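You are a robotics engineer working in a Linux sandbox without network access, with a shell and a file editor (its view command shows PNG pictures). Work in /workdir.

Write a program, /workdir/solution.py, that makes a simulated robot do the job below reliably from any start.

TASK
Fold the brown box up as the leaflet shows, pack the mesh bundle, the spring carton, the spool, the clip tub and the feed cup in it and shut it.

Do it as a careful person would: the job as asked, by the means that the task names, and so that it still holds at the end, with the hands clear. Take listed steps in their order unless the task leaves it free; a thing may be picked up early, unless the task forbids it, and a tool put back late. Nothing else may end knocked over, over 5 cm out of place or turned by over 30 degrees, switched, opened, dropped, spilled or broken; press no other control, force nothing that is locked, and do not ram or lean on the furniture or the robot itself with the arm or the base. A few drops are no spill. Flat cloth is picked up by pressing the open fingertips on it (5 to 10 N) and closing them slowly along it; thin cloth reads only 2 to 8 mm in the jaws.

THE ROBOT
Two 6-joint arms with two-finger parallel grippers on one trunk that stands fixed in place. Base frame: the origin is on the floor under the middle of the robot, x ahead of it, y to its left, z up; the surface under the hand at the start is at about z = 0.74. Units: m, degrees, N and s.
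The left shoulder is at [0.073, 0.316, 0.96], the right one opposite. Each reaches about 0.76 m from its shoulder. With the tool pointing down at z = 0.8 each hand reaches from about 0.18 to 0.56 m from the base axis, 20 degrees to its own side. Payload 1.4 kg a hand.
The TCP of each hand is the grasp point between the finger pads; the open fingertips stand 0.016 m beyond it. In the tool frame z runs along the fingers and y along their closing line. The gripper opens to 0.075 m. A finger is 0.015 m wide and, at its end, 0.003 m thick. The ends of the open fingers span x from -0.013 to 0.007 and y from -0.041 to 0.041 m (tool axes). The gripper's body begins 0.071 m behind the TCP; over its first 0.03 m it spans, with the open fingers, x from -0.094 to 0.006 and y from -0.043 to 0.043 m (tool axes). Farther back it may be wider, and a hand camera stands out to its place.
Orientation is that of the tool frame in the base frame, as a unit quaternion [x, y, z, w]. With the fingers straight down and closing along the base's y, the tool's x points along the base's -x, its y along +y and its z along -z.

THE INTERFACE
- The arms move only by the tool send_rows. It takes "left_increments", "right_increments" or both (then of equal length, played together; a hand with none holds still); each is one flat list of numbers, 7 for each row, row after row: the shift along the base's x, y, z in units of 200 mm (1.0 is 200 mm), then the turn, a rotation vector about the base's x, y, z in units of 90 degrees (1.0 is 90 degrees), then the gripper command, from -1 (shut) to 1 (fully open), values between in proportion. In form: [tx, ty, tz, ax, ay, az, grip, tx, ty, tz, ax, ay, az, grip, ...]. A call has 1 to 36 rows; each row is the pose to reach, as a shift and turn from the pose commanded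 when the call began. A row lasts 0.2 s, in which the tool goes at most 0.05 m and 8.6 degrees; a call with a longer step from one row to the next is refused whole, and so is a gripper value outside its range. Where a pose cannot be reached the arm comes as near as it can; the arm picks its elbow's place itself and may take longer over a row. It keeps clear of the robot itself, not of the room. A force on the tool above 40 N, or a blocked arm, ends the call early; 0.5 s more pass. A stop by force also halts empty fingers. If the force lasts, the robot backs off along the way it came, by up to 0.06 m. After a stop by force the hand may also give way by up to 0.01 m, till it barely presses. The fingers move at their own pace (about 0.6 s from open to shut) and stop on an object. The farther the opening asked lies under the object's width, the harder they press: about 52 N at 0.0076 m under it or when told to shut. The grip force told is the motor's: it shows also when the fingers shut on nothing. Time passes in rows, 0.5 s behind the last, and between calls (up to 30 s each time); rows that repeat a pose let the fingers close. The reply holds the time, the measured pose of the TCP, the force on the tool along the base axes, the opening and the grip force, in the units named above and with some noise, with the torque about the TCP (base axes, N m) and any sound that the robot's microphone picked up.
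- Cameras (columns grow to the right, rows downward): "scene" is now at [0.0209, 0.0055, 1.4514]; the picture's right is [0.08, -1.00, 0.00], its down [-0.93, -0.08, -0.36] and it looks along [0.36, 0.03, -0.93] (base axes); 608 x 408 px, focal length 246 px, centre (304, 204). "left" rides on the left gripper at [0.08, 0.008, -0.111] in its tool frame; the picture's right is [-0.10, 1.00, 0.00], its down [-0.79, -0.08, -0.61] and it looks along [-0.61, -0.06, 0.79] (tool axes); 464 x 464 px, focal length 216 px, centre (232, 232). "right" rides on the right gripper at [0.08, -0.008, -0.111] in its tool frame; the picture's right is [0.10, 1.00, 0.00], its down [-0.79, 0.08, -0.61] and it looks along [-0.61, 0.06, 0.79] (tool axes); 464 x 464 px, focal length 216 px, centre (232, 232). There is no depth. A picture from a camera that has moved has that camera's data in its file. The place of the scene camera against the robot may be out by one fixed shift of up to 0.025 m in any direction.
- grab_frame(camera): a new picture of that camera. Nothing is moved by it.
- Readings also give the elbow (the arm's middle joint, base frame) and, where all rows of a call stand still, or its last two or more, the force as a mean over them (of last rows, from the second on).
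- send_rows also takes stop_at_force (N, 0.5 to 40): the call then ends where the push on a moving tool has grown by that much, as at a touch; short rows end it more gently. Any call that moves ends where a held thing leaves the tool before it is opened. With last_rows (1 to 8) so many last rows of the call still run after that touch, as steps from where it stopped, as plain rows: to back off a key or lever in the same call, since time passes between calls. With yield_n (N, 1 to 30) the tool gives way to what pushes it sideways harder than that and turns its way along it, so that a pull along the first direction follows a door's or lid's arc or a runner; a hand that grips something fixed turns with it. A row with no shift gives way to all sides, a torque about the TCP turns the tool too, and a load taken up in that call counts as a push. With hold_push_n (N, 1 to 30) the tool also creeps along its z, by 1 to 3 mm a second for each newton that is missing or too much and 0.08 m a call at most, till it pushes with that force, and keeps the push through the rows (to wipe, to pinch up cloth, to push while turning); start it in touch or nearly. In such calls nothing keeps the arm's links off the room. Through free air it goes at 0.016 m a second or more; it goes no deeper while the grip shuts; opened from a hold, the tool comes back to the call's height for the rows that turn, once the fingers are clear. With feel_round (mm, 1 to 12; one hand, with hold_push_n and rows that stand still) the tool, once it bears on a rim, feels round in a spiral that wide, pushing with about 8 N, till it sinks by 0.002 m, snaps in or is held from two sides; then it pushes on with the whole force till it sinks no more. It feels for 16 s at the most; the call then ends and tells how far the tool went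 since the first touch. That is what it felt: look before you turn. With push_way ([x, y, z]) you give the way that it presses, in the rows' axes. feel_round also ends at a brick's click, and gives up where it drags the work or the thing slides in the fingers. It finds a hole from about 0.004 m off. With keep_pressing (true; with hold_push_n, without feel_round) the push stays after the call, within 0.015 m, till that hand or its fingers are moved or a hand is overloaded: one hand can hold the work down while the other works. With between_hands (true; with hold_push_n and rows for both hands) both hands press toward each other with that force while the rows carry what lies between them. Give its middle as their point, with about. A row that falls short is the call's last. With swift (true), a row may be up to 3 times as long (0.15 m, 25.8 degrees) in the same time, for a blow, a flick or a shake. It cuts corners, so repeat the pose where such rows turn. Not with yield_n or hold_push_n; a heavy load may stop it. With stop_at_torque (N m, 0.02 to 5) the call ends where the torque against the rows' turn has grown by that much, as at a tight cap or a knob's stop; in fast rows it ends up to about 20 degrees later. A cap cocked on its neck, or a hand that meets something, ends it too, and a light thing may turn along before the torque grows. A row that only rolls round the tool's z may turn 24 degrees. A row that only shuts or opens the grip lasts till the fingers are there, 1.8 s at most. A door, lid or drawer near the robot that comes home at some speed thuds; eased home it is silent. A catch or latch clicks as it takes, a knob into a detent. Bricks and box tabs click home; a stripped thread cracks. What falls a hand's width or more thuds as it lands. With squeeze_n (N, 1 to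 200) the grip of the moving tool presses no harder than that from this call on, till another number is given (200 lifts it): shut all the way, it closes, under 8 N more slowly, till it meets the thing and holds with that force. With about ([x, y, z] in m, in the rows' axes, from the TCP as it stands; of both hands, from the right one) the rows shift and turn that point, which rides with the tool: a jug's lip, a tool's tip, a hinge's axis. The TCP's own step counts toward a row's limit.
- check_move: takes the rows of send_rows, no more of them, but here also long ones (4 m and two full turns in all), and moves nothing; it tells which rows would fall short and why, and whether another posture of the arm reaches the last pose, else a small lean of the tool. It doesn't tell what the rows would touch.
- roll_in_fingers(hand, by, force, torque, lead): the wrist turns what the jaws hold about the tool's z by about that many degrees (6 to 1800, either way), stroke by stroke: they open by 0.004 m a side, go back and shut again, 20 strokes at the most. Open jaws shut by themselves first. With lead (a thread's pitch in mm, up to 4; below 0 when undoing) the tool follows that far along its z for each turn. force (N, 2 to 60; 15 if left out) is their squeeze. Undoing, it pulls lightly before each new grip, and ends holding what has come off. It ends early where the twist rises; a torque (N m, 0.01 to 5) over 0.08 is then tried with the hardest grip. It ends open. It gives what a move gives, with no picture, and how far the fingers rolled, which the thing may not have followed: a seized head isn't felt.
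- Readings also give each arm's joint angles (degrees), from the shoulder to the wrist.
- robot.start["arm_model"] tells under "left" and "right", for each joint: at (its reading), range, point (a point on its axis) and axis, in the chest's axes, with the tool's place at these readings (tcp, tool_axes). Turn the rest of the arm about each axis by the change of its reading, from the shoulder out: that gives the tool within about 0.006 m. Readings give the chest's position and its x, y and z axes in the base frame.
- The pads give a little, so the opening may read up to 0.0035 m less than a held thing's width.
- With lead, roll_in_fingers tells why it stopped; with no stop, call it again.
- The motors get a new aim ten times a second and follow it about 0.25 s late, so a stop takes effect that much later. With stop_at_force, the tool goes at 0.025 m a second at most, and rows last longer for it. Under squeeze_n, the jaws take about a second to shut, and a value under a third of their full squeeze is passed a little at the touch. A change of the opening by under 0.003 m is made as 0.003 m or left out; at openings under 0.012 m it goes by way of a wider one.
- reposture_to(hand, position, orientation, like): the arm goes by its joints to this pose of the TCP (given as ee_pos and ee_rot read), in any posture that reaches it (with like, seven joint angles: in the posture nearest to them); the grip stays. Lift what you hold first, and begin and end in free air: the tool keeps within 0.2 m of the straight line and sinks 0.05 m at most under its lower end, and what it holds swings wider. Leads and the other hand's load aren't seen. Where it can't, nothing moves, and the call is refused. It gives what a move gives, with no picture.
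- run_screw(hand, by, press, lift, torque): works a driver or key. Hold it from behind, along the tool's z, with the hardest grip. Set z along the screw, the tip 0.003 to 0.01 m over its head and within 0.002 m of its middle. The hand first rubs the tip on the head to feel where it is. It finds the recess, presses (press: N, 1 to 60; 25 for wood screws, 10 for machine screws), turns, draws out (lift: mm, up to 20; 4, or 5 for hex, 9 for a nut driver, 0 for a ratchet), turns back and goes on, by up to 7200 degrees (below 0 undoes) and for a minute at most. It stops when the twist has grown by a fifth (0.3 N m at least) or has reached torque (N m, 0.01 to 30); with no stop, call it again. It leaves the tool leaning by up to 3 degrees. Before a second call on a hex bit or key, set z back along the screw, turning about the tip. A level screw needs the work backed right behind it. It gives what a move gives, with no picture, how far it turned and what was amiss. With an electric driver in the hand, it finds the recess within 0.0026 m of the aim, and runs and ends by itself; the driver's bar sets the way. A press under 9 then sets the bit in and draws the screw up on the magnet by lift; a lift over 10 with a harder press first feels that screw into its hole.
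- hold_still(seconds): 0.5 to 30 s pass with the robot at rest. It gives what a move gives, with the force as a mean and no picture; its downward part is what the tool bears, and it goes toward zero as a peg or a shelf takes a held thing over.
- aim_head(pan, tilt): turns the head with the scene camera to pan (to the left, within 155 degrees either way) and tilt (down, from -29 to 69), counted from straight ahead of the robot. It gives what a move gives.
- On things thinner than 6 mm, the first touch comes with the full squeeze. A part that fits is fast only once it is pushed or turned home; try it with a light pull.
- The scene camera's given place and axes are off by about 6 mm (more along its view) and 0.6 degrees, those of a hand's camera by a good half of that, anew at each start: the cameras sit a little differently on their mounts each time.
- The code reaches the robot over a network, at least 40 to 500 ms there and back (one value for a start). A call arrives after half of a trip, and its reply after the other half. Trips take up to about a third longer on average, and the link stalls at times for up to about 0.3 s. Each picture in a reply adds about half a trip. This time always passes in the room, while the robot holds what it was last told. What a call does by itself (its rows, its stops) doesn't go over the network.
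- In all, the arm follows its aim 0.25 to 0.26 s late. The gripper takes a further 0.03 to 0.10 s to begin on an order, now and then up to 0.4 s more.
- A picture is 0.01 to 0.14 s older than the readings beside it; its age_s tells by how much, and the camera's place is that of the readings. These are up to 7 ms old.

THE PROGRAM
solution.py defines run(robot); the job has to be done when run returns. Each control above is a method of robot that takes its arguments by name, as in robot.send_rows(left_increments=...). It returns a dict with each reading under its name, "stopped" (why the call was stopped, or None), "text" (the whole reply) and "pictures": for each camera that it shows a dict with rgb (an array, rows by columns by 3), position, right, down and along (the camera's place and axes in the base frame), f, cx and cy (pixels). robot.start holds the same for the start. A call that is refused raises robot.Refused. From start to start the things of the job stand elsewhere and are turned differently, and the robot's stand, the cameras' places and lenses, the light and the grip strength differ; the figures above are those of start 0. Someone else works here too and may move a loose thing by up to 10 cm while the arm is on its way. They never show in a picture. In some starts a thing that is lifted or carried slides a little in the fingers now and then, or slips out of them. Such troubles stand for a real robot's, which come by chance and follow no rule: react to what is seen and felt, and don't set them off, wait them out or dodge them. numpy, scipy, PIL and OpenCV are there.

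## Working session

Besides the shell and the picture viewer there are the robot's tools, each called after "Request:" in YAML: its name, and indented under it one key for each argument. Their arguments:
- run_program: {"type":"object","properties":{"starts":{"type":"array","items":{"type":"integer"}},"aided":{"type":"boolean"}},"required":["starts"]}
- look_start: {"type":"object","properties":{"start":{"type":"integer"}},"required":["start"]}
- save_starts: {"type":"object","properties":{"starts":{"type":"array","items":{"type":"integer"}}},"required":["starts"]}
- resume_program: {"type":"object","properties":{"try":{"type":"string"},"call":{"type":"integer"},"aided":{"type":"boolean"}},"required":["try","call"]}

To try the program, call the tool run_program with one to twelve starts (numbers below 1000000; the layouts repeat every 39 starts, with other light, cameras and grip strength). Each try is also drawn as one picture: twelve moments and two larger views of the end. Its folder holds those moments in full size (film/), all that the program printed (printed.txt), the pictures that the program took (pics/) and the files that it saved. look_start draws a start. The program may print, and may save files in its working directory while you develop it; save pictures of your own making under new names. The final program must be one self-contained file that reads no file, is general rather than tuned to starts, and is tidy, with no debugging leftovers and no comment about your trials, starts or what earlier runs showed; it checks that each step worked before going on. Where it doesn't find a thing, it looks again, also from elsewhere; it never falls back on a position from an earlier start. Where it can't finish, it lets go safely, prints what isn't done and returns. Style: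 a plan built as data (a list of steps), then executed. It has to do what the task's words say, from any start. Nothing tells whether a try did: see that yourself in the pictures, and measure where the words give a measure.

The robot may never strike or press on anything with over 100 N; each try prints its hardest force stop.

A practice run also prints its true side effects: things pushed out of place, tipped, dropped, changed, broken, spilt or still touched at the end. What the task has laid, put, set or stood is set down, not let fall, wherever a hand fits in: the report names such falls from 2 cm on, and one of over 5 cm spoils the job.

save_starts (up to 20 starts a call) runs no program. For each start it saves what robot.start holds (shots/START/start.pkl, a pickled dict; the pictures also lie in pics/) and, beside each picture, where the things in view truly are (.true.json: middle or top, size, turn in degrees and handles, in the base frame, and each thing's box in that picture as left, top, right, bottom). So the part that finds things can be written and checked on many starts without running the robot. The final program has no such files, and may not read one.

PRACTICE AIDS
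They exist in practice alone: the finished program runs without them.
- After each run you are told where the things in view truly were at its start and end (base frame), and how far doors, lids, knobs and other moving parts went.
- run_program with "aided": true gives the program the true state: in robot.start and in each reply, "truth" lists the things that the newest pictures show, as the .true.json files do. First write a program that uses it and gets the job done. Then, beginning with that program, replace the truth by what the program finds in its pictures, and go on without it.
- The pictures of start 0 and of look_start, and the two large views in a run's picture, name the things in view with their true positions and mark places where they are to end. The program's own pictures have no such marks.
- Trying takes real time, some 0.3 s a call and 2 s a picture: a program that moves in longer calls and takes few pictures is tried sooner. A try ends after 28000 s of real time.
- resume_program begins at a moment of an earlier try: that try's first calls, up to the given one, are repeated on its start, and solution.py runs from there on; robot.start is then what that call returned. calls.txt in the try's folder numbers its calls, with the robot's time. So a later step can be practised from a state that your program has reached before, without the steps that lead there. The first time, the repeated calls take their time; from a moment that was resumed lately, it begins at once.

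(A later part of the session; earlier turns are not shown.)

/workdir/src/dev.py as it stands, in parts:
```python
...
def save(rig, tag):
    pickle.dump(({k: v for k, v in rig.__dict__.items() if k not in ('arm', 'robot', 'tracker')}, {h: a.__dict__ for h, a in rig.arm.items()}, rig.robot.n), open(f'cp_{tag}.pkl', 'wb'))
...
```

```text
truly, at the start (base frame, m): brown box middle [0.37, 0.059, 0.741], turned 173.0 degrees; mesh bundle middle [0.256, 0.28, 0.75], turned 119.0 degrees; brown box inside top [0.37, 0.057, 0.743], turned 173.0 degrees; spring carton middle [0.273, -0.363, 0.753], turned -35.0 degrees; spool middle [0.362, 0.318, 0.752], turned -100.0 degrees; clip tub middle [0.488, 0.346, 0.754], turned -151.0 degrees; feed cup middle [0.231, -0.479, 0.755], turned -66.0 degrees; brown box inner wall middle [0.39, 0.215, 0.741], turned to 0.0 degrees (shut 90.0, open 0.0); brown box wall top middle [0.387, 0.191, 0.741], turned to -0.0 degrees (shut 90.0, open 0.0); brown box front wall middle [0.384, 0.166, 0.741], turned to -0.0 degrees (shut 90.0, open 0.0); brown box right front ear middle [0.272, 0.183, 0.741], turned to -0.0 degrees (shut 90.0, open 0.0); brown box left front ear middle [0.496, 0.154, 0.741], turned to -0.0 degrees (shut 90.0, open 0.0); brown box right lid wing middle [0.24, -0.14, 0.741], turned to 0.0 degrees (shut 90.0, open 0.0); brown box right back ear middle [0.244, -0.034, 0.741], turned to 0.0 degrees (shut 90.0, open 0.0); brown box right side middle [0.258, 0.073, 0.741], turned to 0.0 degrees (shut 90.0, open 0.0); brown box lid middle [0.343, -0.151, 0.741], turned to 0.0 degrees (shut 90.0, open 0.0)
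truly, at the end (base frame, m): brown box middle [0.329, -0.016, 0.741], turned -179.0 degrees; mesh bundle middle [0.291, -0.055, 0.753], turned -179.0 degrees; brown box inside top [0.329, -0.018, 0.743], turned -179.0 degrees; spring carton middle [0.371, -0.056, 0.756], turned 1.0 degrees; spool middle [0.38, 0.018, 0.755], turned -114.0 degrees; clip tub middle [0.324, 0.019, 0.757], turned -165.0 degrees; feed cup middle [0.271, 0.016, 0.758], turned -4.0 degrees; brown box right back ear middle [0.263, -0.099, 0.763], turned to 91.5 degrees (shut 90.0, open 0.0); brown box back wall middle [0.33, -0.103, 0.763], turned to 88.5 degrees (shut 90.0, open 0.0); brown box wall top middle [0.328, 0.068, 0.785], turned to 77.9 degrees (shut 90.0, open 0.0); brown box front wall middle [0.328, 0.071, 0.763], turned to 89.5 degrees (shut 90.0, open 0.0); brown box inner wall middle [0.328, 0.064, 0.765], turned to 100.9 degrees (shut 90.0, open 0.0); brown box left back ear middle [0.397, -0.098, 0.763], turned to 91.5 degrees (shut 90.0, open 0.0); brown box lid flap middle [0.328, 0.06, 0.761], turned to 86.1 degrees (shut 90.0, open 0.0)
truly, parts that move: brown box inner wall turns from 90 (shut) to 0 (open) degrees: 0 at the start, 0 to 130.4 on the way, 100.9 at the end; brown box wall top turns from 90 (shut) to 0 (open) degrees: -0 at the start, -1.4 to 80.4 on the way, 77.9 at the end; brown box front wall turns from 90 (shut) to 0 (open) degrees: -0 at the start, -0.5 to 90.7 on the way, 89.5 at the end; brown box right front ear turns from 90 (shut) to 0 (open) degrees: -0 at the start, -22.4 to 153.3 on the way, 89.5 at the end; brown box left front ear turns from 90 (shut) to 0 (open) degrees: -0 at the start, -12.6 to 164.8 on the way, 89.5 at the end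; brown box right lid wing turns from 90 (shut) to 0 (open) degrees: 0 at the start, 0 to 165.3 on the way, 88.7 at the end; brown box right back ear turns from 90 (shut) to 0 (open) degrees: 0 at the start, -22.4 to 172 on the way, 91.5 at the end; brown box right side turns from 90 (shut) to 0 (open) degrees: 0 at the start, 0 to 144.4 on the way, 89.5 at the end

start 220: the program ran to its end; ended at 1779 s after 950 calls; force stops 3, the hardest at 40 N; side effects: none; picture: runs/140_start220/film.png
truly, at the start (base frame, m): brown box middle [0.378, 0.141, 0.741], turned -178.0 degrees; mesh bundle middle [0.301, 0.398, 0.75], turned -98.0 degrees; brown box inside top [0.379, 0.139, 0.743], turned -178.0 degrees; spring carton middle [0.365, -0.343, 0.753], turned -99.0 degrees; spool middle [0.402, 0.428, 0.752], turned 62.0 degrees; clip tub middle [0.54, 0.387, 0.754], turned -44.0 degrees; feed cup middle [0.518, -0.258, 0.755], turned 28.0 degrees; brown box lid flap middle [0.387, -0.169, 0.741], turned to 0.0 degrees (shut 90.0, open 0.0); brown box right front ear middle [0.263, 0.248, 0.741], turned to -0.0 degrees (shut 90.0, open 0.0); brown box inner wall middle [0.374, 0.299, 0.741], turned to 0.0 degrees (shut 90.0, open 0.0); brown box wall top middle [0.375, 0.274, 0.741], turned to -0.0 degrees (shut 90.0, open 0.0); brown box right lid wing middle [0.281, -0.076, 0.741], turned to 0.0 degrees (shut 90.0, open 0.0); brown box front wall middle [0.376, 0.249, 0.741], turned to -0.0 degrees (shut 90.0, open 0.0); brown box lid middle [0.384, -0.07, 0.741], turned to 0.0 degrees (shut 90.0, open 0.0); brown box left lid wing middle [0.488, -0.07, 0.741], turned to 0.0 degrees (shut 90.0, open 0.0); brown box right side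 middle [0.265, 0.138, 0.741], turned to 0.0 degrees (shut 90.0, open 0.0)
truly, at the end (base frame, m): brown box middle [0.335, 0.02, 0.741], turned -178.0 degrees; mesh bundle middle [0.297, -0.019, 0.753], turned -178.0 degrees; brown box inside top [0.335, 0.018, 0.743], turned -178.0 degrees; spring carton middle [0.378, -0.018, 0.756], turned 1.0 degrees; spool middle [0.386, 0.055, 0.755], turned 47.0 degrees; clip tub middle [0.329, 0.054, 0.757], turned -134.0 degrees; feed cup middle [0.277, 0.051, 0.758], turned 47.0 degrees; brown box wall top middle [0.333, 0.103, 0.785], turned to 78.1 degrees (shut 90.0, open 0.0); brown box right front ear middle [0.269, 0.101, 0.763], turned to 89.6 degrees (shut 90.0, open 0.0); brown box front wall middle [0.333, 0.107, 0.763], turned to 89.5 degrees (shut 90.0, open 0.0); brown box inner wall middle [0.333, 0.099, 0.765], turned to 100.8 degrees (shut 90.0, open 0.0); brown box lid flap middle [0.333, 0.095, 0.761], turned to 84.9 degrees (shut 90.0, open 0.0); brown box right back ear middle [0.271, -0.065, 0.763], turned to 90.1 degrees (shut 90.0, open 0.0); brown box back wall middle [0.338, -0.068, 0.763], turned to 87.6 degrees (shut 90.0, open 0.0)
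truly, parts that move: brown box lid flap turns from 90 (shut) to 0 (open) degrees: 0 at the start, 0 to 125.4 on the way, 84.9 at the end; brown box right front ear turns from 90 (shut) to 0 (open) degrees: -0 at the start, -27.7 to 153.7 on the way, 89.6 at the end; brown box inner wall turns from 90 (shut) to 0 (open) degrees: 0 at the start, 0 to 131 on the way, 100.8 at the end; brown box wall top turns from 90 (shut) to 0 (open) degrees: -0 at the start, -0.9 to 80.6 on the way, 78.1 at the end; brown box right lid wing turns from 90 (shut) to 0 (open) degrees: 0 at the start, 0 to 167.1 on the way, 90.2 at the end; brown box front wall turns from 90 (shut) to 0 (open) degrees: -0 at the start, -0.4 to 90.7 on the way, 89.5 at the end; brown box lid turns from 90 (shut) to 0 (open) degrees: 0 at the start, -1.6 to 95.1 on the way, 94.8 at the end; brown box left lid wing turns from 90 (shut) to 0 (open) degrees: 0 at the start, 0 to 164 on the way, 88.9 at the end

start 221: the program ran to its end; ended at 1735 s after 916 calls; force stops 3, the hardest at 40 N; side effects: none; picture: runs/140_start221/film.png
truly, at the start (base frame, m): brown box middle [0.381, 0.046, 0.741], turned 162.0 degrees; mesh bundle middle [0.524, 0.268, 0.75], turned 20.0 degrees; brown box inside top [0.381, 0.045, 0.743], turned 162.0 degrees; spring carton middle [0.487, -0.35, 0.753], turned 78.0 degrees; spool middle [0.336, 0.267, 0.752], turned -87.0 degrees; clip tub middle [0.463, 0.374, 0.754], turned 75.0 degrees; feed cup middle [0.412, -0.377, 0.755], turned 55.0 degrees; brown box right front ear middle [0.308, 0.186, 0.741], turned to -0.0 degrees (shut 90.0, open 0.0); brown box right side middle [0.274, 0.081, 0.741], turned to 0.0 degrees (shut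 90.0, open 0.0); brown box right lid wing middle [0.216, -0.125, 0.741], turned to 0.0 degrees (shut 90.0, open 0.0); brown box lid middle [0.316, -0.155, 0.741], turned to 0.0 degrees (shut 90.0, open 0.0); brown box right back ear middle [0.241, -0.021, 0.741], turned to 0.0 degrees (shut 90.0, open 0.0); brown box front wall middle [0.415, 0.149, 0.741], turned to -0.0 degrees (shut 90.0, open 0.0); brown box wall top middle [0.423, 0.173, 0.741], turned to -0.0 degrees (shut 90.0, open 0.0); brown box back wall middle [0.348, -0.057, 0.741], turned to -0.0 degrees (shut 90.0, open 0.0); brown box inner wall middle [0.43, 0.196, 0.741], turned to 0.0 degrees (shut 90.0, open 0.0)
truly, at the end (base frame, m): brown box middle [0.344, -0.015, 0.741], turned 177.0 degrees; mesh bundle middle [0.303, -0.053, 0.753], turned -3.0 degrees; brown box inside top [0.344, -0.017, 0.743], turned 177.0 degrees; spring carton middle [0.386, -0.058, 0.756], turned -3.0 degrees; spool middle [0.395, 0.016, 0.755], turned -84.0 degrees; clip tub middle [0.341, 0.018, 0.757], turned 58.0 degrees; feed cup middle [0.287, 0.019, 0.758], turned 69.0 degrees; brown box right back ear middle [0.273, -0.095, 0.763], turned to 91.3 degrees (shut 90.0, open 0.0); brown box back wall middle [0.34, -0.102, 0.763], turned to 88.4 degrees (shut 90.0, open 0.0); brown box wall top middle [0.348, 0.068, 0.785], turned to 78.8 degrees (shut 90.0, open 0.0); brown box front wall middle [0.348, 0.072, 0.763], turned to 89.4 degrees (shut 90.0, open 0.0); brown box inner wall middle [0.347, 0.065, 0.765], turned to 100.1 degrees (shut 90.0, open 0.0); brown box left back ear middle [0.408, -0.1, 0.763], turned to 91.3 degrees (shut 90.0, open 0.0); brown box lid flap middle [0.347, 0.061, 0.761],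 turned to 85.9 degrees (shut 90.0, open 0.0)
truly, parts that move: brown box right front ear turns from 90 (shut) to 0 (open) degrees: -0 at the start, -34.2 to 152.7 on the way, 89.5 at the end; brown box right side turns from 90 (shut) to 0 (open) degrees: 0 at the start, 0 to 148.5 on the way, 89.5 at the end; brown box right lid wing turns from 90 (shut) to 0 (open) degrees: 0 at the start, 0 to 166.4 on the way, 90.4 at the end; brown box lid turns from 90 (shut) to 0 (open) degrees: 0 at the start, -1.5 to 94.1 on the way, 94 at the end; brown box right back ear turns from 90 (shut) to 0 (open) degrees: 0 at the start, -34.2 to 172 on the way, 91.3 at the end; brown box front wall turns from 90 (shut) to 0 (open) degrees: -0 at the start, -0.5 to 90.7 on the way, 89.4 at the end; brown box wall top turns from 90 (shut) to 0 (open) degrees: -0 at the start, -1.1 to 81.2 on the way, 78.8 at the end; brown box back wall turns from 90 (shut) to 0 (open) degrees: -0 at the start, -0.3 to 89.4 on the way, 88.4 at the end
square the blank: stopped in row 3 (right hand): the force on the tool passed its limit at 40 N (the readings are from after the stop); the commanded pose is now the measured one
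pack the spring carton: the spring carton slipped out
pack the spring carton: the spring carton slipped out

start 222: the program ran to its end; ended at 1998 s after 1026 calls; force stops 3, the hardest at 40 N; side effects: none; picture: runs/140_start222/film.png
truly, at the start (base frame, m): brown box middle [0.403, 0.093, 0.741], turned 173.0 degrees; mesh bundle middle [0.325, 0.477, 0.75], turned -53.0 degrees; brown box inside top [0.403, 0.091, 0.743], turned 173.0 degrees; spring carton middle [0.251, -0.344, 0.753], turned -103.0 degrees; spool middle [0.273, 0.314, 0.752], turned 141.0 degrees; clip tub middle [0.404, 0.334, 0.754], turned 105.0 degrees; feed cup middle [0.409, -0.277, 0.755], turned -69.0 degrees; brown box inner wall middle [0.422, 0.249, 0.741], turned to 0.0 degrees (shut 90.0, open 0.0); brown box wall top middle [0.419, 0.225, 0.741], turned to -0.0 degrees (shut 90.0, open 0.0); brown box front wall middle [0.416, 0.2, 0.741], turned to -0.0 degrees (shut 90.0, open 0.0); brown box right front ear middle [0.304, 0.216, 0.741], turned to -0.0 degrees (shut 90.0, open 0.0); brown box left front ear middle [0.528, 0.189, 0.741], turned to -0.0 degrees (shut 90.0, open 0.0); brown box right side middle [0.29, 0.106, 0.741], turned to 0.0 degrees (shut 90.0, open 0.0); brown box lid flap middle [0.366, -0.215, 0.741], turned to 0.0 degrees (shut 90.0, open 0.0); brown box left side middle [0.515, 0.079, 0.741], turned to 0.0 degrees (shut 90.0, open 0.0); brown box back wall middle [0.39, -0.015, 0.741], turned to -0.0 degrees (shut 90.0, open 0.0)
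truly, at the end (base frame, m): brown box middle [0.32, 0.0, 0.741], turned 179.0 degrees; mesh bundle middle [0.278, -0.037, 0.753], turned -1.0 degrees; brown box inside top [0.32, -0.002, 0.743], turned 179.0 degrees; spring carton middle [0.363, -0.038, 0.756], turned 180.0 degrees; spool middle [0.373, 0.033, 0.755], turned 125.0 degrees; clip tub middle [0.316, 0.035, 0.757], turned 88.0 degrees; feed cup middle [0.265, 0.036, 0.758], turned -54.0 degrees; brown box wall top middle [0.322, 0.084, 0.785], turned to 76.7 degrees (shut 90.0, open 0.0); brown box right back ear middle [0.251, -0.081, 0.763], turned to 90.5 degrees (shut 90.0, open 0.0); brown box back wall middle [0.318, -0.087, 0.763], turned to 87.7 degrees (shut 90.0, open 0.0); brown box front wall middle [0.322, 0.087, 0.763], turned to 89.5 degrees (shut 90.0, open 0.0); brown box inner wall middle [0.322, 0.08, 0.765], turned to 102.1 degrees (shut 90.0, open 0.0); brown box lid flap middle [0.321, 0.075, 0.761], turned to 85.2 degrees (shut 90.0, open 0.0); brown box left back ear middle [0.385, -0.084, 0.763], turned to 90.5 degrees (shut 90.0, open 0.0)
truly, parts that move: brown box inner wall turns from 90 (shut) to 0 (open) degrees: 0 at the start, 0 to 130.2 on the way, 102.1 at the end; brown box wall top turns from 90 (shut) to 0 (open) degrees: -0 at the start, -1.3 to 79.5 on the way, 76.7 at the end; brown box front wall turns from 90 (shut) to 0 (open) degrees: -0 at the start, -0.6 to 90.7 on the way, 89.5 at the end; brown box right front ear turns from 90 (shut) to 0 (open) degrees: -0 at the start, -29.2 to 158.2 on the way, 89.5 at the end; brown box left front ear turns from 90 (shut) to 0 (open) degrees: -0 at the start, -15.9 to 169.3 on the way, 89.5 at the end; brown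 box right side turns from 90 (shut) to 0 (open) degrees: 0 at the start, 0 to 147.2 on the way, 89.6 at the end; brown box lid flap turns from 90 (shut) to 0 (open) degrees: 0 at the start, 0 to 133.2 on the way, 85.2 at the end; brown box left side turns from 90 (shut) to 0 (open) degrees: 0 at the start, 0 to 141.9 on the way, 89.6 at the end

start 223: the program ran to its end; ended at 1880 s after 944 calls; force stops 1, the hardest at 40 N; side effects: none; picture: runs/140_start223/film.png
truly, at the start (base frame, m): brown box middle [0.392, -0.004, 0.741], turned -169.0 degrees; mesh bundle middle [0.265, 0.246, 0.75], turned 71.0 degrees; brown box inside top [0.392, -0.006, 0.743], turned -169.0 degrees; spring carton middle [0.348, -0.561, 0.753], turned -50.0 degrees; spool middle [0.411, 0.269, 0.752], turned 139.0 degrees; clip tub middle [0.576, 0.28, 0.754], turned 125.0 degrees; feed cup middle [0.442, -0.534, 0.755], turned -104.0 degrees; brown box right front ear middle [0.259, 0.082, 0.741], turned to -0.0 degrees (shut 90.0, open 0.0); brown box right side middle [0.281, -0.026, 0.741], turned to 0.0 degrees (shut 90.0, open 0.0); brown box front wall middle [0.371, 0.102, 0.741], turned to -0.0 degrees (shut 90.0, open 0.0); brown box wall top middle [0.366, 0.127, 0.741], turned to -0.0 degrees (shut 90.0, open 0.0); brown box inner wall middle [0.361, 0.151, 0.741], turned to 0.0 degrees (shut 90.0, open 0.0); brown box right back ear middle [0.303, -0.132, 0.741], turned to 0.0 degrees (shut 90.0, open 0.0); brown box left front ear middle [0.481, 0.127, 0.741], turned to -0.0 degrees (shut 90.0, open 0.0); brown box back wall middle [0.414, -0.11, 0.741], turned to -0.0 degrees (shut 90.0, open 0.0); brown box left side middle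 [0.503, 0.019, 0.741], turned to 0.0 degrees (shut 90.0, open 0.0)
truly, at the end (base frame, m): brown box middle [0.34, -0.027, 0.741], turned -179.0 degrees; mesh bundle middle [0.303, -0.067, 0.753], turned 1.0 degrees; brown box inside top [0.34, -0.028, 0.743], turned -179.0 degrees; spring carton middle [0.381, -0.065, 0.756], turned 1.0 degrees; spool middle [0.391, 0.005, 0.755], turned 125.0 degrees; clip tub middle [0.335, 0.006, 0.757], turned 18.0 degrees; feed cup middle [0.282, 0.005, 0.758], turned -72.0 degrees; brown box right back ear middle [0.275, -0.11, 0.763], turned to 92.7 degrees (shut 90.0, open 0.0); brown box back wall middle [0.342, -0.113, 0.763], turned to 89.3 degrees (shut 90.0, open 0.0); brown box wall top middle [0.339, 0.057, 0.785], turned to 76.4 degrees (shut 90.0, open 0.0); brown box right front ear middle [0.274, 0.055, 0.763], turned to 89.6 degrees (shut 90.0, open 0.0); brown box left back ear middle [0.41, -0.107, 0.763], turned to 92.7 degrees (shut 90.0, open 0.0); brown box front wall middle [0.338, 0.06, 0.763], turned to 89.5 degrees (shut 90.0, open 0.0); brown box inner wall middle [0.339, 0.053, 0.765], turned to 102.3 degrees (shut 90.0, open 0.0)
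truly, parts that move: brown box right front ear turns from 90 (shut) to 0 (open) degrees: -0 at the start, -25 to 156.1 on the way, 89.6 at the end; brown box right side turns from 90 (shut) to 0 (open) degrees: 0 at the start, 0 to 145.4 on the way, 89.5 at the end; brown box front wall turns from 90 (shut) to 0 (open) degrees: -0 at the start, -1.4 to 91.3 on the way, 89.5 at the end; brown box wall top turns from 90 (shut) to 0 (open) degrees: -0 at the start, -1.1 to 79.4 on the way, 76.4 at the end; brown box inner wall turns from 90 (shut) to 0 (open) degrees: 0 at the start, 0 to 130.3 on the way, 102.3 at the end; brown box right back ear turns from 90 (shut) to 0 (open) degrees: 0 at the start, -25 to 172 on the way, 92.7 at the end; brown box left front ear turns from 90 (shut) to 0 (open) degrees: -0 at the start, -18.2 to 154.1 on the way, 89.5 at the end; brown box back wall turns from 90 (shut) to 0 (open) degrees: -0 at the start, -0.3 to 89.3 on the way, 89.3 at the end
roll the inner wall over and lock its tabs: the tabs have not caught

start 224: the program ran to its end; ended at 2260 s after 1176 calls; force stops 2, the hardest at 40 N; side effects: none; picture: runs/140_start224/film.png
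truly, at the start (base frame, m): brown box middle [0.486, 0.134, 0.741], turned 157.0 degrees; mesh bundle middle [0.631, 0.479, 0.75], turned 2.0 degrees; brown box inside top [0.486, 0.132, 0.743], turned 157.0 degrees; spring carton middle [0.403, -0.292, 0.753], turned -8.0 degrees; spool middle [0.603, 0.379, 0.752], turned 106.0 degrees; clip tub middle [0.469, 0.429, 0.754], turned 85.0 degrees; feed cup middle [0.491, -0.259, 0.755], turned -17.0 degrees; brown box lid flap middle [0.366, -0.152, 0.741], turned to 0.0 degrees (shut 90.0, open 0.0); brown box right front ear middle [0.425, 0.28, 0.741], turned to -0.0 degrees (shut 90.0, open 0.0); brown box lid middle [0.404, -0.061, 0.741], turned to 0.0 degrees (shut 90.0, open 0.0); brown box left lid wing middle [0.498, -0.104, 0.741], turned to 0.0 degrees (shut 90.0, open 0.0); brown box right lid wing middle [0.308, -0.023, 0.741], turned to 0.0 degrees (shut 90.0, open 0.0); brown box right side middle [0.382, 0.178, 0.741], turned to 0.0 degrees (shut 90.0, open 0.0)
truly, at the end (base frame, m): brown box middle [0.391, 0.029, 0.741], turned 179.0 degrees; mesh bundle middle [0.353, -0.008, 0.753], turned -1.0 degrees; brown box inside top [0.391, 0.027, 0.743], turned 179.0 degrees; spring carton middle [0.436, -0.026, 0.756], turned -2.0 degrees; spool middle [0.443, 0.061, 0.755], turned 72.0 degrees; clip tub middle [0.384, 0.062, 0.757], turned 66.0 degrees; feed cup middle [0.334, 0.061, 0.758], turned -5.0 degrees; brown box wall top middle [0.392, 0.112, 0.785], turned to 77.2 degrees (shut 90.0, open 0.0); brown box right back ear middle [0.322, -0.053, 0.763], turned to 90.5 degrees (shut 90.0, open 0.0); brown box back wall middle [0.389, -0.059, 0.763], turned to 87.8 degrees (shut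 90.0, open 0.0); brown box front wall middle [0.392, 0.116, 0.763], turned to 89.5 degrees (shut 90.0, open 0.0); brown box inner wall middle [0.392, 0.109, 0.765], turned to 101.6 degrees (shut 90.0, open 0.0)
truly, parts that move: brown box lid flap turns from 90 (shut) to 0 (open) degrees: 0 at the start, 0 to 121.6 on the way, 85.2 at the end; brown box right front ear turns from 90 (shut) to 0 (open) degrees: -0 at the start, -22.5 to 157.9 on the way, 89.5 at the end; brown box lid turns from 90 (shut) to 0 (open) degrees: 0 at the start, -1.3 to 94.5 on the way, 94.5 at the end; brown box left lid wing turns from 90 (shut) to 0 (open) degrees: 0 at the start, 0 to 165.6 on the way, 89 at the end; brown box right lid wing turns from 90 (shut) to 0 (open) degrees: 0 at the start, 0 to 162.7 on the way, 88.8 at the end; brown box right side turns from 90 (shut) to 0 (open) degrees: 0 at the start, 0 to 144.4 on the way, 89.5 at the end; brown box front wall turns from 90 (shut) to 0 (open) degrees: -0 at the start, -0.5 to 91.2 on the way, 89.5 at the end; brown box right back ear turns from 90 (shut) to 0 (open) degrees: 0 at the start, -22.5 to 171.1 on the way, 90.5 at the end
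fold the far side up: out of reach

start 225: the program ran to its end; ended at 1856 s after 914 calls; force stops 1, the hardest at 40 N; side effects: none; picture: runs/140_start225/film.png
truly, at the start (base frame, m): brown box middle [0.418, 0.144, 0.741], turned 173.0 degrees; mesh bundle middle [0.472, 0.41, 0.75], turned -94.0 degrees; brown box inside top [0.418, 0.143, 0.743], turned 173.0 degrees; spring carton middle [0.386, -0.254, 0.753], turned 133.0 degrees; spool middle [0.563, 0.346, 0.752], turned -60.0 degrees; clip tub middle [0.32, 0.338, 0.754], turned 167.0 degrees; feed cup middle [0.369, -0.374, 0.755], turned -128.0 degrees; brown box right lid wing middle [0.288, -0.055, 0.741], turned to 0.0 degrees (shut 90.0, open 0.0); brown box right back ear middle [0.292, 0.052, 0.741], turned to 0.0 degrees (shut 90.0, open 0.0); brown box lid middle [0.391, -0.065, 0.741], turned to 0.0 degrees (shut 90.0, open 0.0); brown box back wall middle [0.404, 0.037, 0.741], turned to -0.0 degrees (shut 90.0, open 0.0); brown box lid flap middle [0.378, -0.163, 0.741], turned to 0.0 degrees (shut 90.0, open 0.0); brown box right front ear middle [0.321, 0.268, 0.741], turned to -0.0 degrees (shut 90.0, open 0.0); brown box right side middle [0.306, 0.159, 0.741], turned to 0.0 degrees (shut 90.0, open 0.0); brown box front wall middle [0.432, 0.252, 0.741], turned to -0.0 degrees (shut 90.0, open 0.0); brown box wall top middle [0.436, 0.276, 0.741], turned to -0.0 degrees (shut 90.0, open 0.0)
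truly, at the end (base frame, m): brown box middle [0.34, 0.022, 0.741], turned -178.0 degrees; mesh bundle middle [0.302, -0.015, 0.753], turned -178.0 degrees; brown box inside top [0.34, 0.021, 0.743], turned -178.0 degrees; spring carton middle [0.383, -0.016, 0.756], turned -179.0 degrees; spool middle [0.391, 0.059, 0.755], turned 2.0 degrees; clip tub middle [0.334, 0.057, 0.757], turned 124.0 degrees; feed cup middle [0.281, 0.053, 0.758], turned -111.0 degrees; brown box wall top middle [0.337, 0.106, 0.785], turned to 77.4 degrees (shut 90.0, open 0.0); brown box front wall middle [0.337, 0.109, 0.763], turned to 89.5 degrees (shut 90.0, open 0.0); brown box inner wall middle [0.337, 0.102, 0.765], turned to 101.4 degrees (shut 90.0, open 0.0); brown box lid flap middle [0.337, 0.097, 0.761], turned to 84.8 degrees (shut 90.0, open 0.0); brown box right back ear middle [0.276, -0.063, 0.763], turned to 90.0 degrees (shut 90.0, open 0.0); brown box back wall middle [0.343, -0.065, 0.763], turned to 87.4 degrees (shut 90.0, open 0.0)
truly, parts that move: brown box right lid wing turns from 90 (shut) to 0 (open) degrees: 0 at the start, 0 to 164.2 on the way, 88.3 at the end; brown box right back ear turns from 90 (shut) to 0 (open) degrees: 0 at the start, -26.4 to 172 on the way, 90 at the end; brown box lid turns from 90 (shut) to 0 (open) degrees: 0 at the start, -1.4 to 95 on the way, 94.9 at the end; brown box back wall turns from 90 (shut) to 0 (open) degrees: -0 at the start, -0.3 to 87.4 on the way, 87.4 at the end; brown box lid flap turns from 90 (shut) to 0 (open) degrees: 0 at the start, 0 to 123.7 on the way, 84.8 at the end; brown box right front ear turns from 90 (shut) to 0 (open) degrees: -0 at the start, -26.4 to 154.6 on the way, 89.5 at the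 end; brown box right side turns from 90 (shut) to 0 (open) degrees: 0 at the start, 0 to 145.9 on the way, 89.6 at the end; brown box front wall turns from 90 (shut) to 0 (open) degrees: -0 at the start, -0.6 to 90.9 on the way, 89.5 at the end
pack the mesh bundle: the mesh bundle slipped out

start 226: the program ran to its end; ended at 1828 s after 915 calls; force stops 1, the hardest at 40 N; side effects: none; picture: runs/140_start226/film.png
truly, at the start (base frame, m): brown box middle [0.458, -0.036, 0.741], turned 32.0 degrees; mesh bundle middle [0.521, 0.417, 0.75], turned -18.0 degrees; brown box inside top [0.457, -0.035, 0.743], turned 32.0 degrees; spring carton middle [0.537, -0.385, 0.753], turned -20.0 degrees; spool middle [0.729, 0.248, 0.752], turned 5.0 degrees; clip tub middle [0.531, 0.292, 0.754], turned -47.0 degrees; feed cup middle [0.389, -0.35, 0.755], turned 98.0 degrees; brown box left side middle [0.363, -0.097, 0.741], turned to 0.0 degrees (shut 90.0, open 0.0); brown box left front ear middle [0.422, -0.19, 0.741], turned to 0.0 degrees (shut 90.0, open 0.0); brown box left back ear middle [0.305, -0.006, 0.741], turned to 0.0 degrees (shut 90.0, open 0.0); brown box front wall middle [0.516, -0.128, 0.741], turned to -0.0 degrees (shut 90.0, open 0.0); brown box back wall middle [0.4, 0.055, 0.741], turned to -0.0 degrees (shut 90.0, open 0.0); brown box wall top middle [0.53, -0.149, 0.741], turned to -0.0 degrees (shut 90.0, open 0.0); brown box left lid wing middle [0.256, 0.089, 0.741], turned to 0.0 degrees (shut 90.0, open 0.0); brown box inner wall middle [0.543, -0.169, 0.741], turned to 0.0 degrees (shut 90.0, open 0.0); brown box lid flap middle [0.292, 0.225, 0.741], turned to 0.0 degrees (shut 90.0, open 0.0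)
truly, at the end (base frame, m): brown box middle [0.392, -0.017, 0.741], turned 3.0 degrees; mesh bundle middle [0.358, -0.051, 0.753], turned 3.0 degrees; brown box inside top [0.391, -0.016, 0.743], turned 3.0 degrees; spring carton middle [0.438, -0.049, 0.756], turned 2.0 degrees; spool middle [0.436, 0.032, 0.755], turned 31.0 degrees; clip tub middle [0.384, 0.024, 0.757], turned -60.0 degrees; brown box left front ear middle [0.332, -0.104, 0.763], turned to 89.6 degrees (shut 90.0, open 0.0); brown box wall top middle [0.396, -0.101, 0.785], turned to 77.5 degrees (shut 90.0, open 0.0); brown box front wall middle [0.396, -0.104, 0.763], turned to 89.5 degrees (shut 90.0, open 0.0); brown box left back ear middle [0.32, 0.061, 0.763], turned to 92.2 degrees (shut 90.0, open 0.0); brown box inner wall middle [0.396, -0.097, 0.765], turned to 101.3 degrees (shut 90.0, open 0.0); brown box back wall middle [0.387, 0.07, 0.763], turned to 89.0 degrees (shut 90.0, open 0.0)
truly, parts that move: brown box left side turns from 90 (shut) to 0 (open) degrees: 0 at the start, 0 to 145.5 on the way, 89.5 at the end; brown box left front ear turns from 90 (shut) to 0 (open) degrees: 0 at the start, -25.5 to 154.3 on the way, 89.6 at the end; brown box left back ear turns from 90 (shut) to 0 (open) degrees: 0 at the start, -25.5 to 171.9 on the way, 92.2 at the end; brown box front wall turns from 90 (shut) to 0 (open) degrees: -0 at the start, -0.6 to 90.7 on the way, 89.5 at the end; brown box back wall turns from 90 (shut) to 0 (open) degrees: -0 at the start, -0.2 to 89 on the way, 89 at the end; brown box wall top turns from 90 (shut) to 0 (open) degrees: -0 at the start, -1.2 to 80 on the way, 77.5 at the end; brown box left lid wing turns from 90 (shut) to 0 (open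) degrees: 0 at the start, 0 to 167.5 on the way, 87.5 at the end; brown box inner wall turns from 90 (shut) to 0 (open) degrees: 0 at the start, 0 to 130.6 on the way, 101.3 at the end

start 227: the program ran to its end; ended at 1980 s after 1018 calls; force stops 2, the hardest at 40 N; side effects: none; picture: runs/140_start227/film.png
truly, at the start (base frame, m): brown box middle [0.41, 0.109, 0.741], turned 160.0 degrees; mesh bundle middle [0.436, 0.439, 0.75], turned -134.0 degrees; brown box inside top [0.409, 0.107, 0.743], turned 160.0 degrees; spring carton middle [0.316, -0.32, 0.753], turned 161.0 degrees; spool middle [0.284, 0.338, 0.752], turned -36.0 degrees; clip tub middle [0.446, 0.323, 0.754], turned -14.0 degrees; feed cup middle [0.555, -0.258, 0.755], turned 57.0 degrees; brown box right front ear middle [0.342, 0.251, 0.741], turned to -0.0 degrees (shut 90.0, open 0.0); brown box right side middle [0.304, 0.148, 0.741], turned to 0.0 degrees (shut 90.0, open 0.0); brown box right lid wing middle [0.239, -0.057, 0.741], turned to 0.0 degrees (shut 90.0, open 0.0); brown box lid middle [0.338, -0.09, 0.741], turned to 0.0 degrees (shut 90.0, open 0.0); brown box front wall middle [0.447, 0.211, 0.741], turned to -0.0 degrees (shut 90.0, open 0.0); brown box wall top middle [0.456, 0.234, 0.741], turned to -0.0 degrees (shut 90.0, open 0.0); brown box right back ear middle [0.267, 0.046, 0.741], turned to 0.0 degrees (shut 90.0, open 0.0); brown box inner wall middle [0.464, 0.257, 0.741], turned to 0.0 degrees (shut 90.0, open 0.0); brown box back wall middle [0.373, 0.007, 0.741], turned to -0.0 degrees (shut 90.0, open 0.0)
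truly, at the end (base frame, m): brown box middle [0.34, 0.008, 0.741], turned 179.0 degrees; mesh bundle middle [0.299, -0.031, 0.753], turned 178.0 degrees; brown box inside top [0.34, 0.006, 0.743], turned 179.0 degrees; spring carton middle [0.381, -0.034, 0.756], turned 178.0 degrees; spool middle [0.393, 0.041, 0.755], turned -65.0 degrees; clip tub middle [0.337, 0.042, 0.757], turned -30.0 degrees; feed cup middle [0.285, 0.039, 0.758], turned -5.0 degrees; brown box wall top middle [0.342, 0.091, 0.785], turned to 78.8 degrees (shut 90.0, open 0.0); brown box right front ear middle [0.278, 0.093, 0.763], turned to 89.5 degrees (shut 90.0, open 0.0); brown box front wall middle [0.342, 0.095, 0.763], turned to 89.4 degrees (shut 90.0, open 0.0); brown box right back ear middle [0.271, -0.074, 0.763], turned to 89.8 degrees (shut 90.0, open 0.0); brown box inner wall middle [0.342, 0.088, 0.765], turned to 100.0 degrees (shut 90.0, open 0.0); brown box lid flap middle [0.342, 0.083, 0.761], turned to 84.7 degrees (shut 90.0, open 0.0); brown box back wall middle [0.338, -0.08, 0.763], turned to 87.3 degrees (shut 90.0, open 0.0)
truly, parts that move: brown box right front ear turns from 90 (shut) to 0 (open) degrees: -0 at the start, -25.1 to 155.4 on the way, 89.5 at the end; brown box right side turns from 90 (shut) to 0 (open) degrees: 0 at the start, 0 to 145.5 on the way, 89.6 at the end; brown box right lid wing turns from 90 (shut) to 0 (open) degrees: 0 at the start, 0 to 166.8 on the way, 91.2 at the end; brown box lid turns from 90 (shut) to 0 (open) degrees: 0 at the start, -1.4 to 95.1 on the way, 95 at the end; brown box front wall turns from 90 (shut) to 0 (open) degrees: -0 at the start, -0.6 to 91.3 on the way, 89.4 at the end; brown box wall top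 turns from 90 (shut) to 0 (open) degrees: -0 at the start, -1.4 to 81.4 on the way, 78.8 at the end; brown box right back ear turns from 90 (shut) to 0 (open) degrees: 0 at the start, -25.1 to 172 on the way, 89.8 at the end; brown box inner wall turns from 90 (shut) to 0 (open) degrees: 0 at the start, 0 to 130 on the way, 100 at the end
fold the lid flap: stopped in row 1 (right hand): the force on the tool passed its limit at 40 N (the readings are from after the stop); the commanded pose is now the measured one
```

```bash
cd /workdir; for d in runs/140*; do echo "== $d"; cut -c1-170 $d/printed.txt; done
```

```text
== runs/140_start216
== runs/140_start217
get the mesh bundle out of the way: the mesh bundle is not in the fingers
fold the near side up: stopped in row 1 (left hand): the force on the tool passed its limit at 40 N (the readings are from after the stop); the commanded pose is now the 
== runs/140_start218
== runs/140_start219
== runs/140_start220
== runs/140_start221
square the blank: stopped in row 3 (right hand): the force on the tool passed its limit at 40 N (the readings are from after the stop); the commanded pose is now the meas
pack the spring carton: the spring carton slipped out
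pack the spring carton: the spring carton slipped out
== runs/140_start222
== runs/140_start223
roll the inner wall over and lock its tabs: the tabs have not caught
== runs/140_start224
fold the far side up: out of reach
== runs/140_start225
pack the mesh bundle: the mesh bundle slipped out
== runs/140_start226
== runs/140_start227
fold the lid flap: stopped in row 1 (right hand): the force on the tool passed its limit at 40 N (the readings are from after the stop); the commanded pose is now the mea
```

```bash
cd /workdir; cp solution.py old/final_140.py; cat > ends.py <<'E'
#!/usr/bin/env python3
import sys,glob
from PIL import Image, ImageDraw
ds=sorted(glob.glob(f'/workdir/runs/{sys.argv[1]}*'))
W=Image.new('RGB',(1500,330*((len(ds)+3)//4)))
for i,d in enumerate(ds):
    f=sorted(glob.glob(d+'/pics/*_scene.png'),key=lambda s:int(s.split('/')[-1].split('_')[0]))[-1]
    im=Image.open(f).crop((229,130,379,262)).resize((375,330),Image.LANCZOS); ImageDraw.Draw(im).text((4,4),d.split('/')[-1],fill='yellow')
    W.paste(im,((i%4)*375,(i//4)*330))
W.save('/workdir/m.png')
E
python3 ends.py 140
```

```text
(no output)
```

View /workdir/m.png

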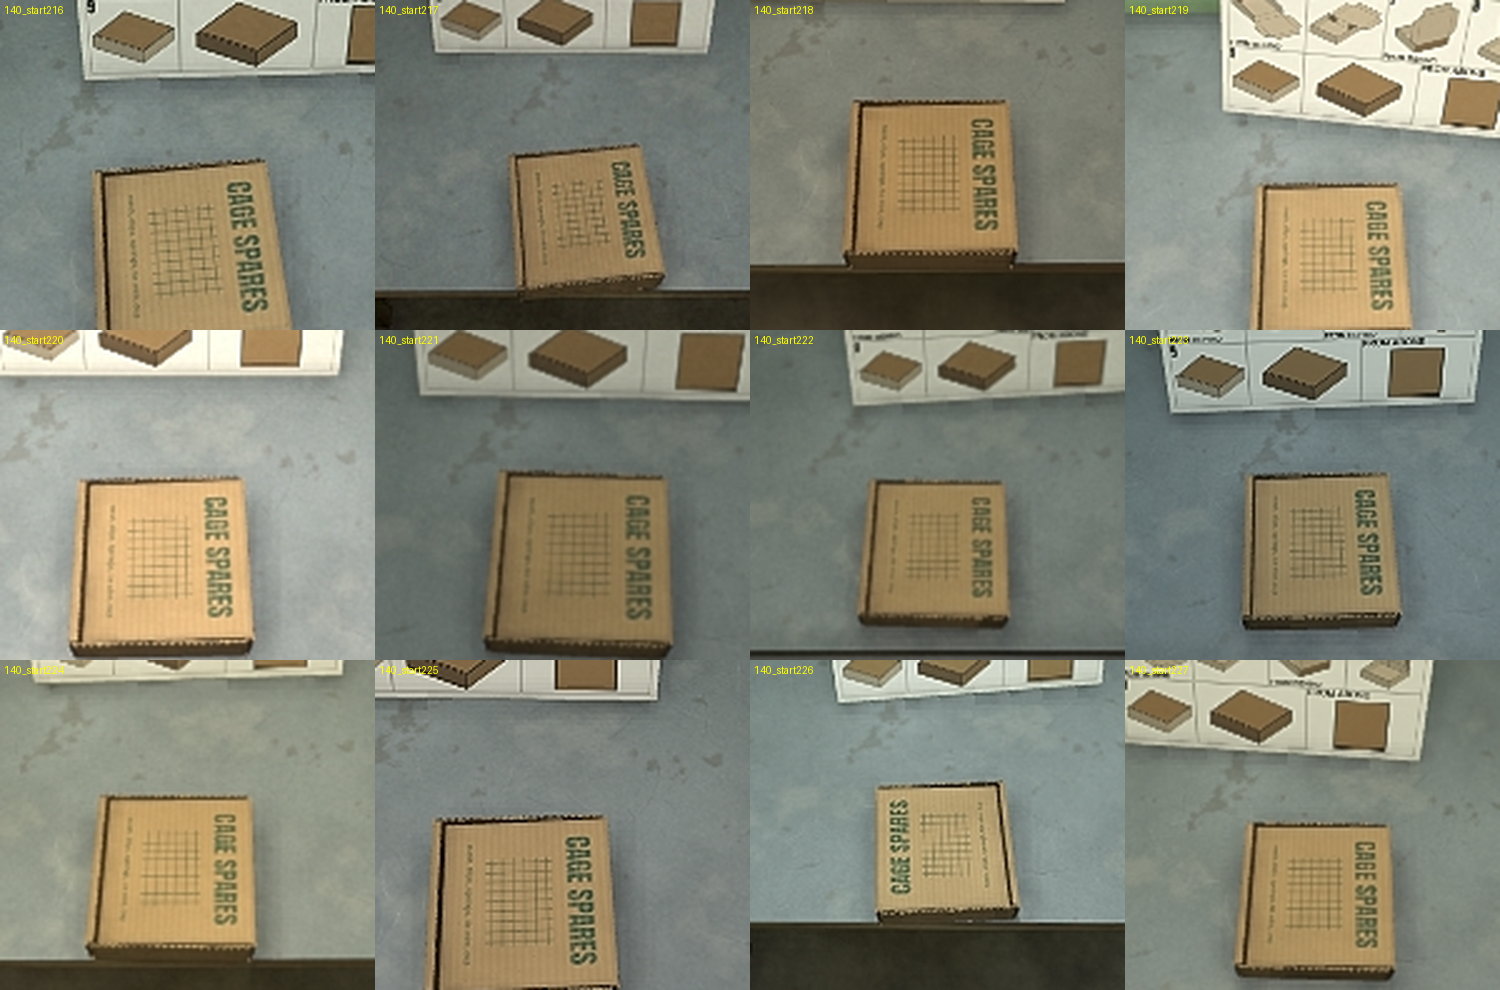

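Request:
run_program:
  starts: [228,229,230,231,232,233,238,240,241,244,248,253]

```text
start 228: the program ran to its end; ended at 1827 s after 958 calls; force stops 3, the hardest at 40 N; side effects: none; picture: runs/141_start228/film.png
truly, at the start (base frame, m): brown box middle [0.382, -0.125, 0.741], turned -15.0 degrees; mesh bundle middle [0.455, 0.331, 0.75], turned 64.0 degrees; brown box inside top [0.382, -0.124, 0.743], turned -15.0 degrees; spring carton middle [0.445, -0.358, 0.753], turned -177.0 degrees; spool middle [0.575, 0.271, 0.752], turned -147.0 degrees; clip tub middle [0.262, 0.285, 0.754], turned 30.0 degrees; feed cup middle [0.572, -0.391, 0.755], turned -131.0 degrees; brown box left lid wing middle [0.339, 0.109, 0.741], turned to 0.0 degrees (shut 90.0, open 0.0); brown box left back ear middle [0.302, 0.008, 0.741], turned to 0.0 degrees (shut 90.0, open 0.0); brown box lid middle [0.438, 0.078, 0.741], turned to 0.0 degrees (shut 90.0, open 0.0); brown box back wall middle [0.411, -0.021, 0.741], turned to -0.0 degrees (shut 90.0, open 0.0); brown box lid flap middle [0.464, 0.173, 0.741], turned to 0.0 degrees (shut 90.0, open 0.0); brown box left side middle [0.273, -0.095, 0.741], turned to 0.0 degrees (shut 90.0, open 0.0); brown box right lid wing middle [0.538, 0.054, 0.741], turned to 0.0 degrees (shut 90.0, open 0.0); brown box right back ear middle [0.519, -0.052, 0.741], turned to 0.0 degrees (shut 90.0, open 0.0); brown box inner wall middle [0.34, -0.277, 0.741], turned to 0.0 degrees (shut 90.0, open 0.0)
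truly, at the end (base frame, m): brown box middle [0.34, -0.025, 0.741], turned 0.0 degrees; mesh bundle middle [0.303, -0.058, 0.753], turned 0.0 degrees; brown box inside top [0.34, -0.023, 0.743], turned 0.0 degrees; spring carton middle [0.381, -0.058, 0.756], turned -180.0 degrees; spool middle [0.393, 0.014, 0.755], turned -44.0 degrees; clip tub middle [0.338, 0.014, 0.757], turned 59.0 degrees; feed cup middle [0.281, 0.011, 0.758], turned 137.0 degrees; brown box wall top middle [0.34, -0.108, 0.786], turned to 73.6 degrees (shut 90.0, open 0.0); brown box left front ear middle [0.275, -0.108, 0.763], turned to 89.6 degrees (shut 90.0, open 0.0); brown box front wall middle [0.34, -0.111, 0.763], turned to 89.6 degrees (shut 90.0, open 0.0); brown box inner wall middle [0.34, -0.104, 0.765], turned to 105.1 degrees (shut 90.0, open 0.0); brown box left back ear middle [0.274, 0.059, 0.763], turned to 89.8 degrees (shut 90.0, open 0.0); brown box back wall middle [0.341, 0.063, 0.763], turned to 87.3 degrees (shut 90.0, open 0.0)
truly, parts that move: brown box left lid wing turns from 90 (shut) to 0 (open) degrees: 0 at the start, 0 to 164.4 on the way, 89 at the end; brown box left back ear turns from 90 (shut) to 0 (open) degrees: 0 at the start, -27.3 to 168.8 on the way, 89.8 at the end; brown box lid turns from 90 (shut) to 0 (open) degrees: 0 at the start, -1.4 to 95.1 on the way, 95 at the end; brown box back wall turns from 90 (shut) to 0 (open) degrees: -0 at the start, -0.2 to 87.3 on the way, 87.3 at the end; brown box lid flap turns from 90 (shut) to 0 (open) degrees: 0 at the start, 0 to 128 on the way, 84.6 at the end; brown box left side turns from 90 (shut) to 0 (open) degrees: 0 at the start, 0 to 146.2 on the way, 89.6 at the end; brown box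 right lid wing turns from 90 (shut) to 0 (open) degrees: 0 at the start, 0 to 165.1 on the way, 87.5 at the end; brown box right back ear turns from 90 (shut) to 0 (open) degrees: 0 at the start, -15.7 to 172 on the way, 90.7 at the end
fold the far side up: stopped in row 7 (right hand): the force on the tool passed its limit at 40 N (the readings are from after the stop); the commanded pose is now the measured one
roll the inner wall over and lock its tabs: out of reach
pack the spool: the spool is not in the fingers

start 229: the program ran to its end; ended at 2262 s after 987 calls; force stops 0; side effects: none; picture: runs/141_start229/film.png
truly, at the start (base frame, m): brown box middle [0.497, 0.038, 0.741], turned -173.0 degrees; mesh bundle middle [0.436, 0.337, 0.75], turned 29.0 degrees; brown box inside top [0.497, 0.036, 0.743], turned -173.0 degrees; spring carton middle [0.37, -0.309, 0.753], turned -167.0 degrees; spool middle [0.746, 0.282, 0.752], turned 96.0 degrees; clip tub middle [0.671, 0.368, 0.754], turned 124.0 degrees; feed cup middle [0.344, -0.145, 0.755], turned -30.0 degrees; brown box right back ear middle [0.398, -0.083, 0.741], turned to 0.0 degrees (shut 90.0, open 0.0); brown box right side middle [0.384, 0.024, 0.741], turned to 0.0 degrees (shut 90.0, open 0.0); brown box right lid wing middle [0.42, -0.187, 0.741], turned to 0.0 degrees (shut 90.0, open 0.0); brown box right front ear middle [0.371, 0.134, 0.741], turned to -0.0 degrees (shut 90.0, open 0.0); brown box back wall middle [0.51, -0.07, 0.741], turned to -0.0 degrees (shut 90.0, open 0.0); brown box lid middle [0.522, -0.172, 0.741], turned to 0.0 degrees (shut 90.0, open 0.0); brown box front wall middle [0.484, 0.145, 0.741], turned to -0.0 degrees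 (shut 90.0, open 0.0); brown box wall top middle [0.481, 0.17, 0.741], turned to -0.0 degrees (shut 90.0, open 0.0); brown box inner wall middle [0.478, 0.194, 0.741], turned to 0.0 degrees (shut 90.0, open 0.0)
truly, at the end (base frame, m): brown box middle [0.388, 0.001, 0.741], turned -179.0 degrees; mesh bundle middle [0.35, -0.037, 0.753], turned 1.0 degrees; brown box inside top [0.388, -0.001, 0.743], turned -179.0 degrees; spring carton middle [0.429, -0.039, 0.756], turned -178.0 degrees; spool middle [0.439, 0.034, 0.755], turned 100.0 degrees; clip tub middle [0.383, 0.036, 0.757], turned 97.0 degrees; feed cup middle [0.331, 0.03, 0.758], turned -43.0 degrees; brown box wall top middle [0.386, 0.085, 0.785], turned to 77.1 degrees (shut 90.0, open 0.0); brown box right back ear middle [0.323, -0.083, 0.763], turned to 91.9 degrees (shut 90.0, open 0.0); brown box front wall middle [0.386, 0.088, 0.763], turned to 89.5 degrees (shut 90.0, open 0.0); brown box inner wall middle [0.386, 0.081, 0.765], turned to 101.7 degrees (shut 90.0, open 0.0); brown box lid flap middle [0.386, 0.077, 0.761], turned to 86.5 degrees (shut 90.0, open 0.0); brown box back wall middle [0.39, -0.086, 0.763], turned to 88.8 degrees (shut 90.0, open 0.0)
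truly, parts that move: brown box right back ear turns from 90 (shut) to 0 (open) degrees: 0 at the start, -21.5 to 172 on the way, 91.9 at the end; brown box right side turns from 90 (shut) to 0 (open) degrees: 0 at the start, 0 to 145.6 on the way, 89.5 at the end; brown box right lid wing turns from 90 (shut) to 0 (open) degrees: 0 at the start, 0 to 166.4 on the way, 88.8 at the end; brown box right front ear turns from 90 (shut) to 0 (open) degrees: -0 at the start, -21.3 to 167.8 on the way, 89.5 at the end; brown box back wall turns from 90 (shut) to 0 (open) degrees: -0 at the start, -0.2 to 88.8 on the way, 88.8 at the end; brown box lid turns from 90 (shut) to 0 (open) degrees: 0 at the start, -1.3 to 93.7 on the way, 93.5 at the end; brown box front wall turns from 90 (shut) to 0 (open) degrees: -0 at the start, -0.8 to 90.7 on the way, 89.5 at the end; brown box wall top turns from 90 (shut) to 0 (open) degrees: -0 at the start, -1.3 to 79.8 on the way, 77.1 at the end
get the spring carton out of the way: the spring carton slipped out

start 230: the program ran to its end; ended at 1890 s after 887 calls; force stops 0; side effects: none; picture: runs/141_start230/film.png
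truly, at the start (base frame, m): brown box middle [0.374, 0.038, 0.741], turned 144.0 degrees; mesh bundle middle [0.271, 0.245, 0.75], turned 168.0 degrees; brown box inside top [0.373, 0.036, 0.743], turned 144.0 degrees; spring carton middle [0.276, -0.437, 0.753], turned 65.0 degrees; spool middle [0.503, 0.409, 0.752], turned -55.0 degrees; clip tub middle [0.332, 0.335, 0.754], turned 166.0 degrees; feed cup middle [0.666, -0.367, 0.755], turned -95.0 degrees; brown box right side middle [0.283, 0.105, 0.741], turned to 0.0 degrees (shut 90.0, open 0.0); brown box right front ear middle [0.348, 0.194, 0.741], turned to -0.0 degrees (shut 90.0, open 0.0); brown box right back ear middle [0.219, 0.018, 0.741], turned to 0.0 degrees (shut 90.0, open 0.0); brown box front wall middle [0.438, 0.125, 0.741], turned to -0.0 degrees (shut 90.0, open 0.0); brown box wall top middle [0.452, 0.145, 0.741], turned to -0.0 degrees (shut 90.0, open 0.0); brown box inner wall middle [0.467, 0.165, 0.741], turned to 0.0 degrees (shut 90.0, open 0.0); brown box back wall middle [0.31, -0.049, 0.741], turned to -0.0 degrees (shut 90.0, open 0.0); brown box left side middle [0.465, -0.029, 0.741], turned to 0.0 degrees (shut 90.0, open 0.0); brown box left lid wing middle [0.331, -0.196, 0.741], turned to 0.0 degrees (shut 90.0, open 0.0)
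truly, at the end (base frame, m): brown box middle [0.327, -0.01, 0.741], turned -179.0 degrees; mesh bundle middle [0.292, -0.05, 0.753], turned -179.0 degrees; brown box inside top [0.327, -0.011, 0.743], turned -179.0 degrees; spring carton middle [0.367, -0.049, 0.756], turned 1.0 degrees; spool middle [0.381, 0.024, 0.755], turned -56.0 degrees; clip tub middle [0.324, 0.023, 0.757], turned 151.0 degrees; feed cup middle [0.27, 0.021, 0.758], turned -65.0 degrees; brown box right back ear middle [0.262, -0.094, 0.763], turned to 91.9 degrees (shut 90.0, open 0.0); brown box back wall middle [0.329, -0.097, 0.763], turned to 88.8 degrees (shut 90.0, open 0.0); brown box wall top middle [0.326, 0.074, 0.785], turned to 78.0 degrees (shut 90.0, open 0.0); brown box left back ear middle [0.396, -0.091, 0.763], turned to 91.9 degrees (shut 90.0, open 0.0); brown box front wall middle [0.325, 0.077, 0.763], turned to 89.5 degrees (shut 90.0, open 0.0); brown box inner wall middle [0.326, 0.07, 0.765], turned to 100.8 degrees (shut 90.0, open 0.0); brown box lid flap middle [0.326, 0.066, 0.761], turned to 86.4 degrees (shut 90.0, open 0.0)
truly, parts that move: brown box right side turns from 90 (shut) to 0 (open) degrees: 0 at the start, 0 to 147.6 on the way, 89.5 at the end; brown box right front ear turns from 90 (shut) to 0 (open) degrees: -0 at the start, -31 to 155.4 on the way, 89.5 at the end; brown box right back ear turns from 90 (shut) to 0 (open) degrees: 0 at the start, -31 to 172 on the way, 91.9 at the end; brown box front wall turns from 90 (shut) to 0 (open) degrees: -0 at the start, -0.6 to 90.7 on the way, 89.5 at the end; brown box wall top turns from 90 (shut) to 0 (open) degrees: -0 at the start, -1.5 to 80.6 on the way, 78 at the end; brown box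 inner wall turns from 90 (shut) to 0 (open) degrees: 0 at the start, 0 to 131 on the way, 100.8 at the end; brown box back wall turns from 90 (shut) to 0 (open) degrees: -0 at the start, -0.3 to 88.8 on the way, 88.8 at the end; brown box left side turns from 90 (shut) to 0 (open) degrees: 0 at the start, 0 to 140.8 on the way, 89.5 at the end

start 231: the program ran to its end; ended at 2028 s after 947 calls; force stops 1, the hardest at 40 N; side effects: none; picture: runs/141_start231/film.png
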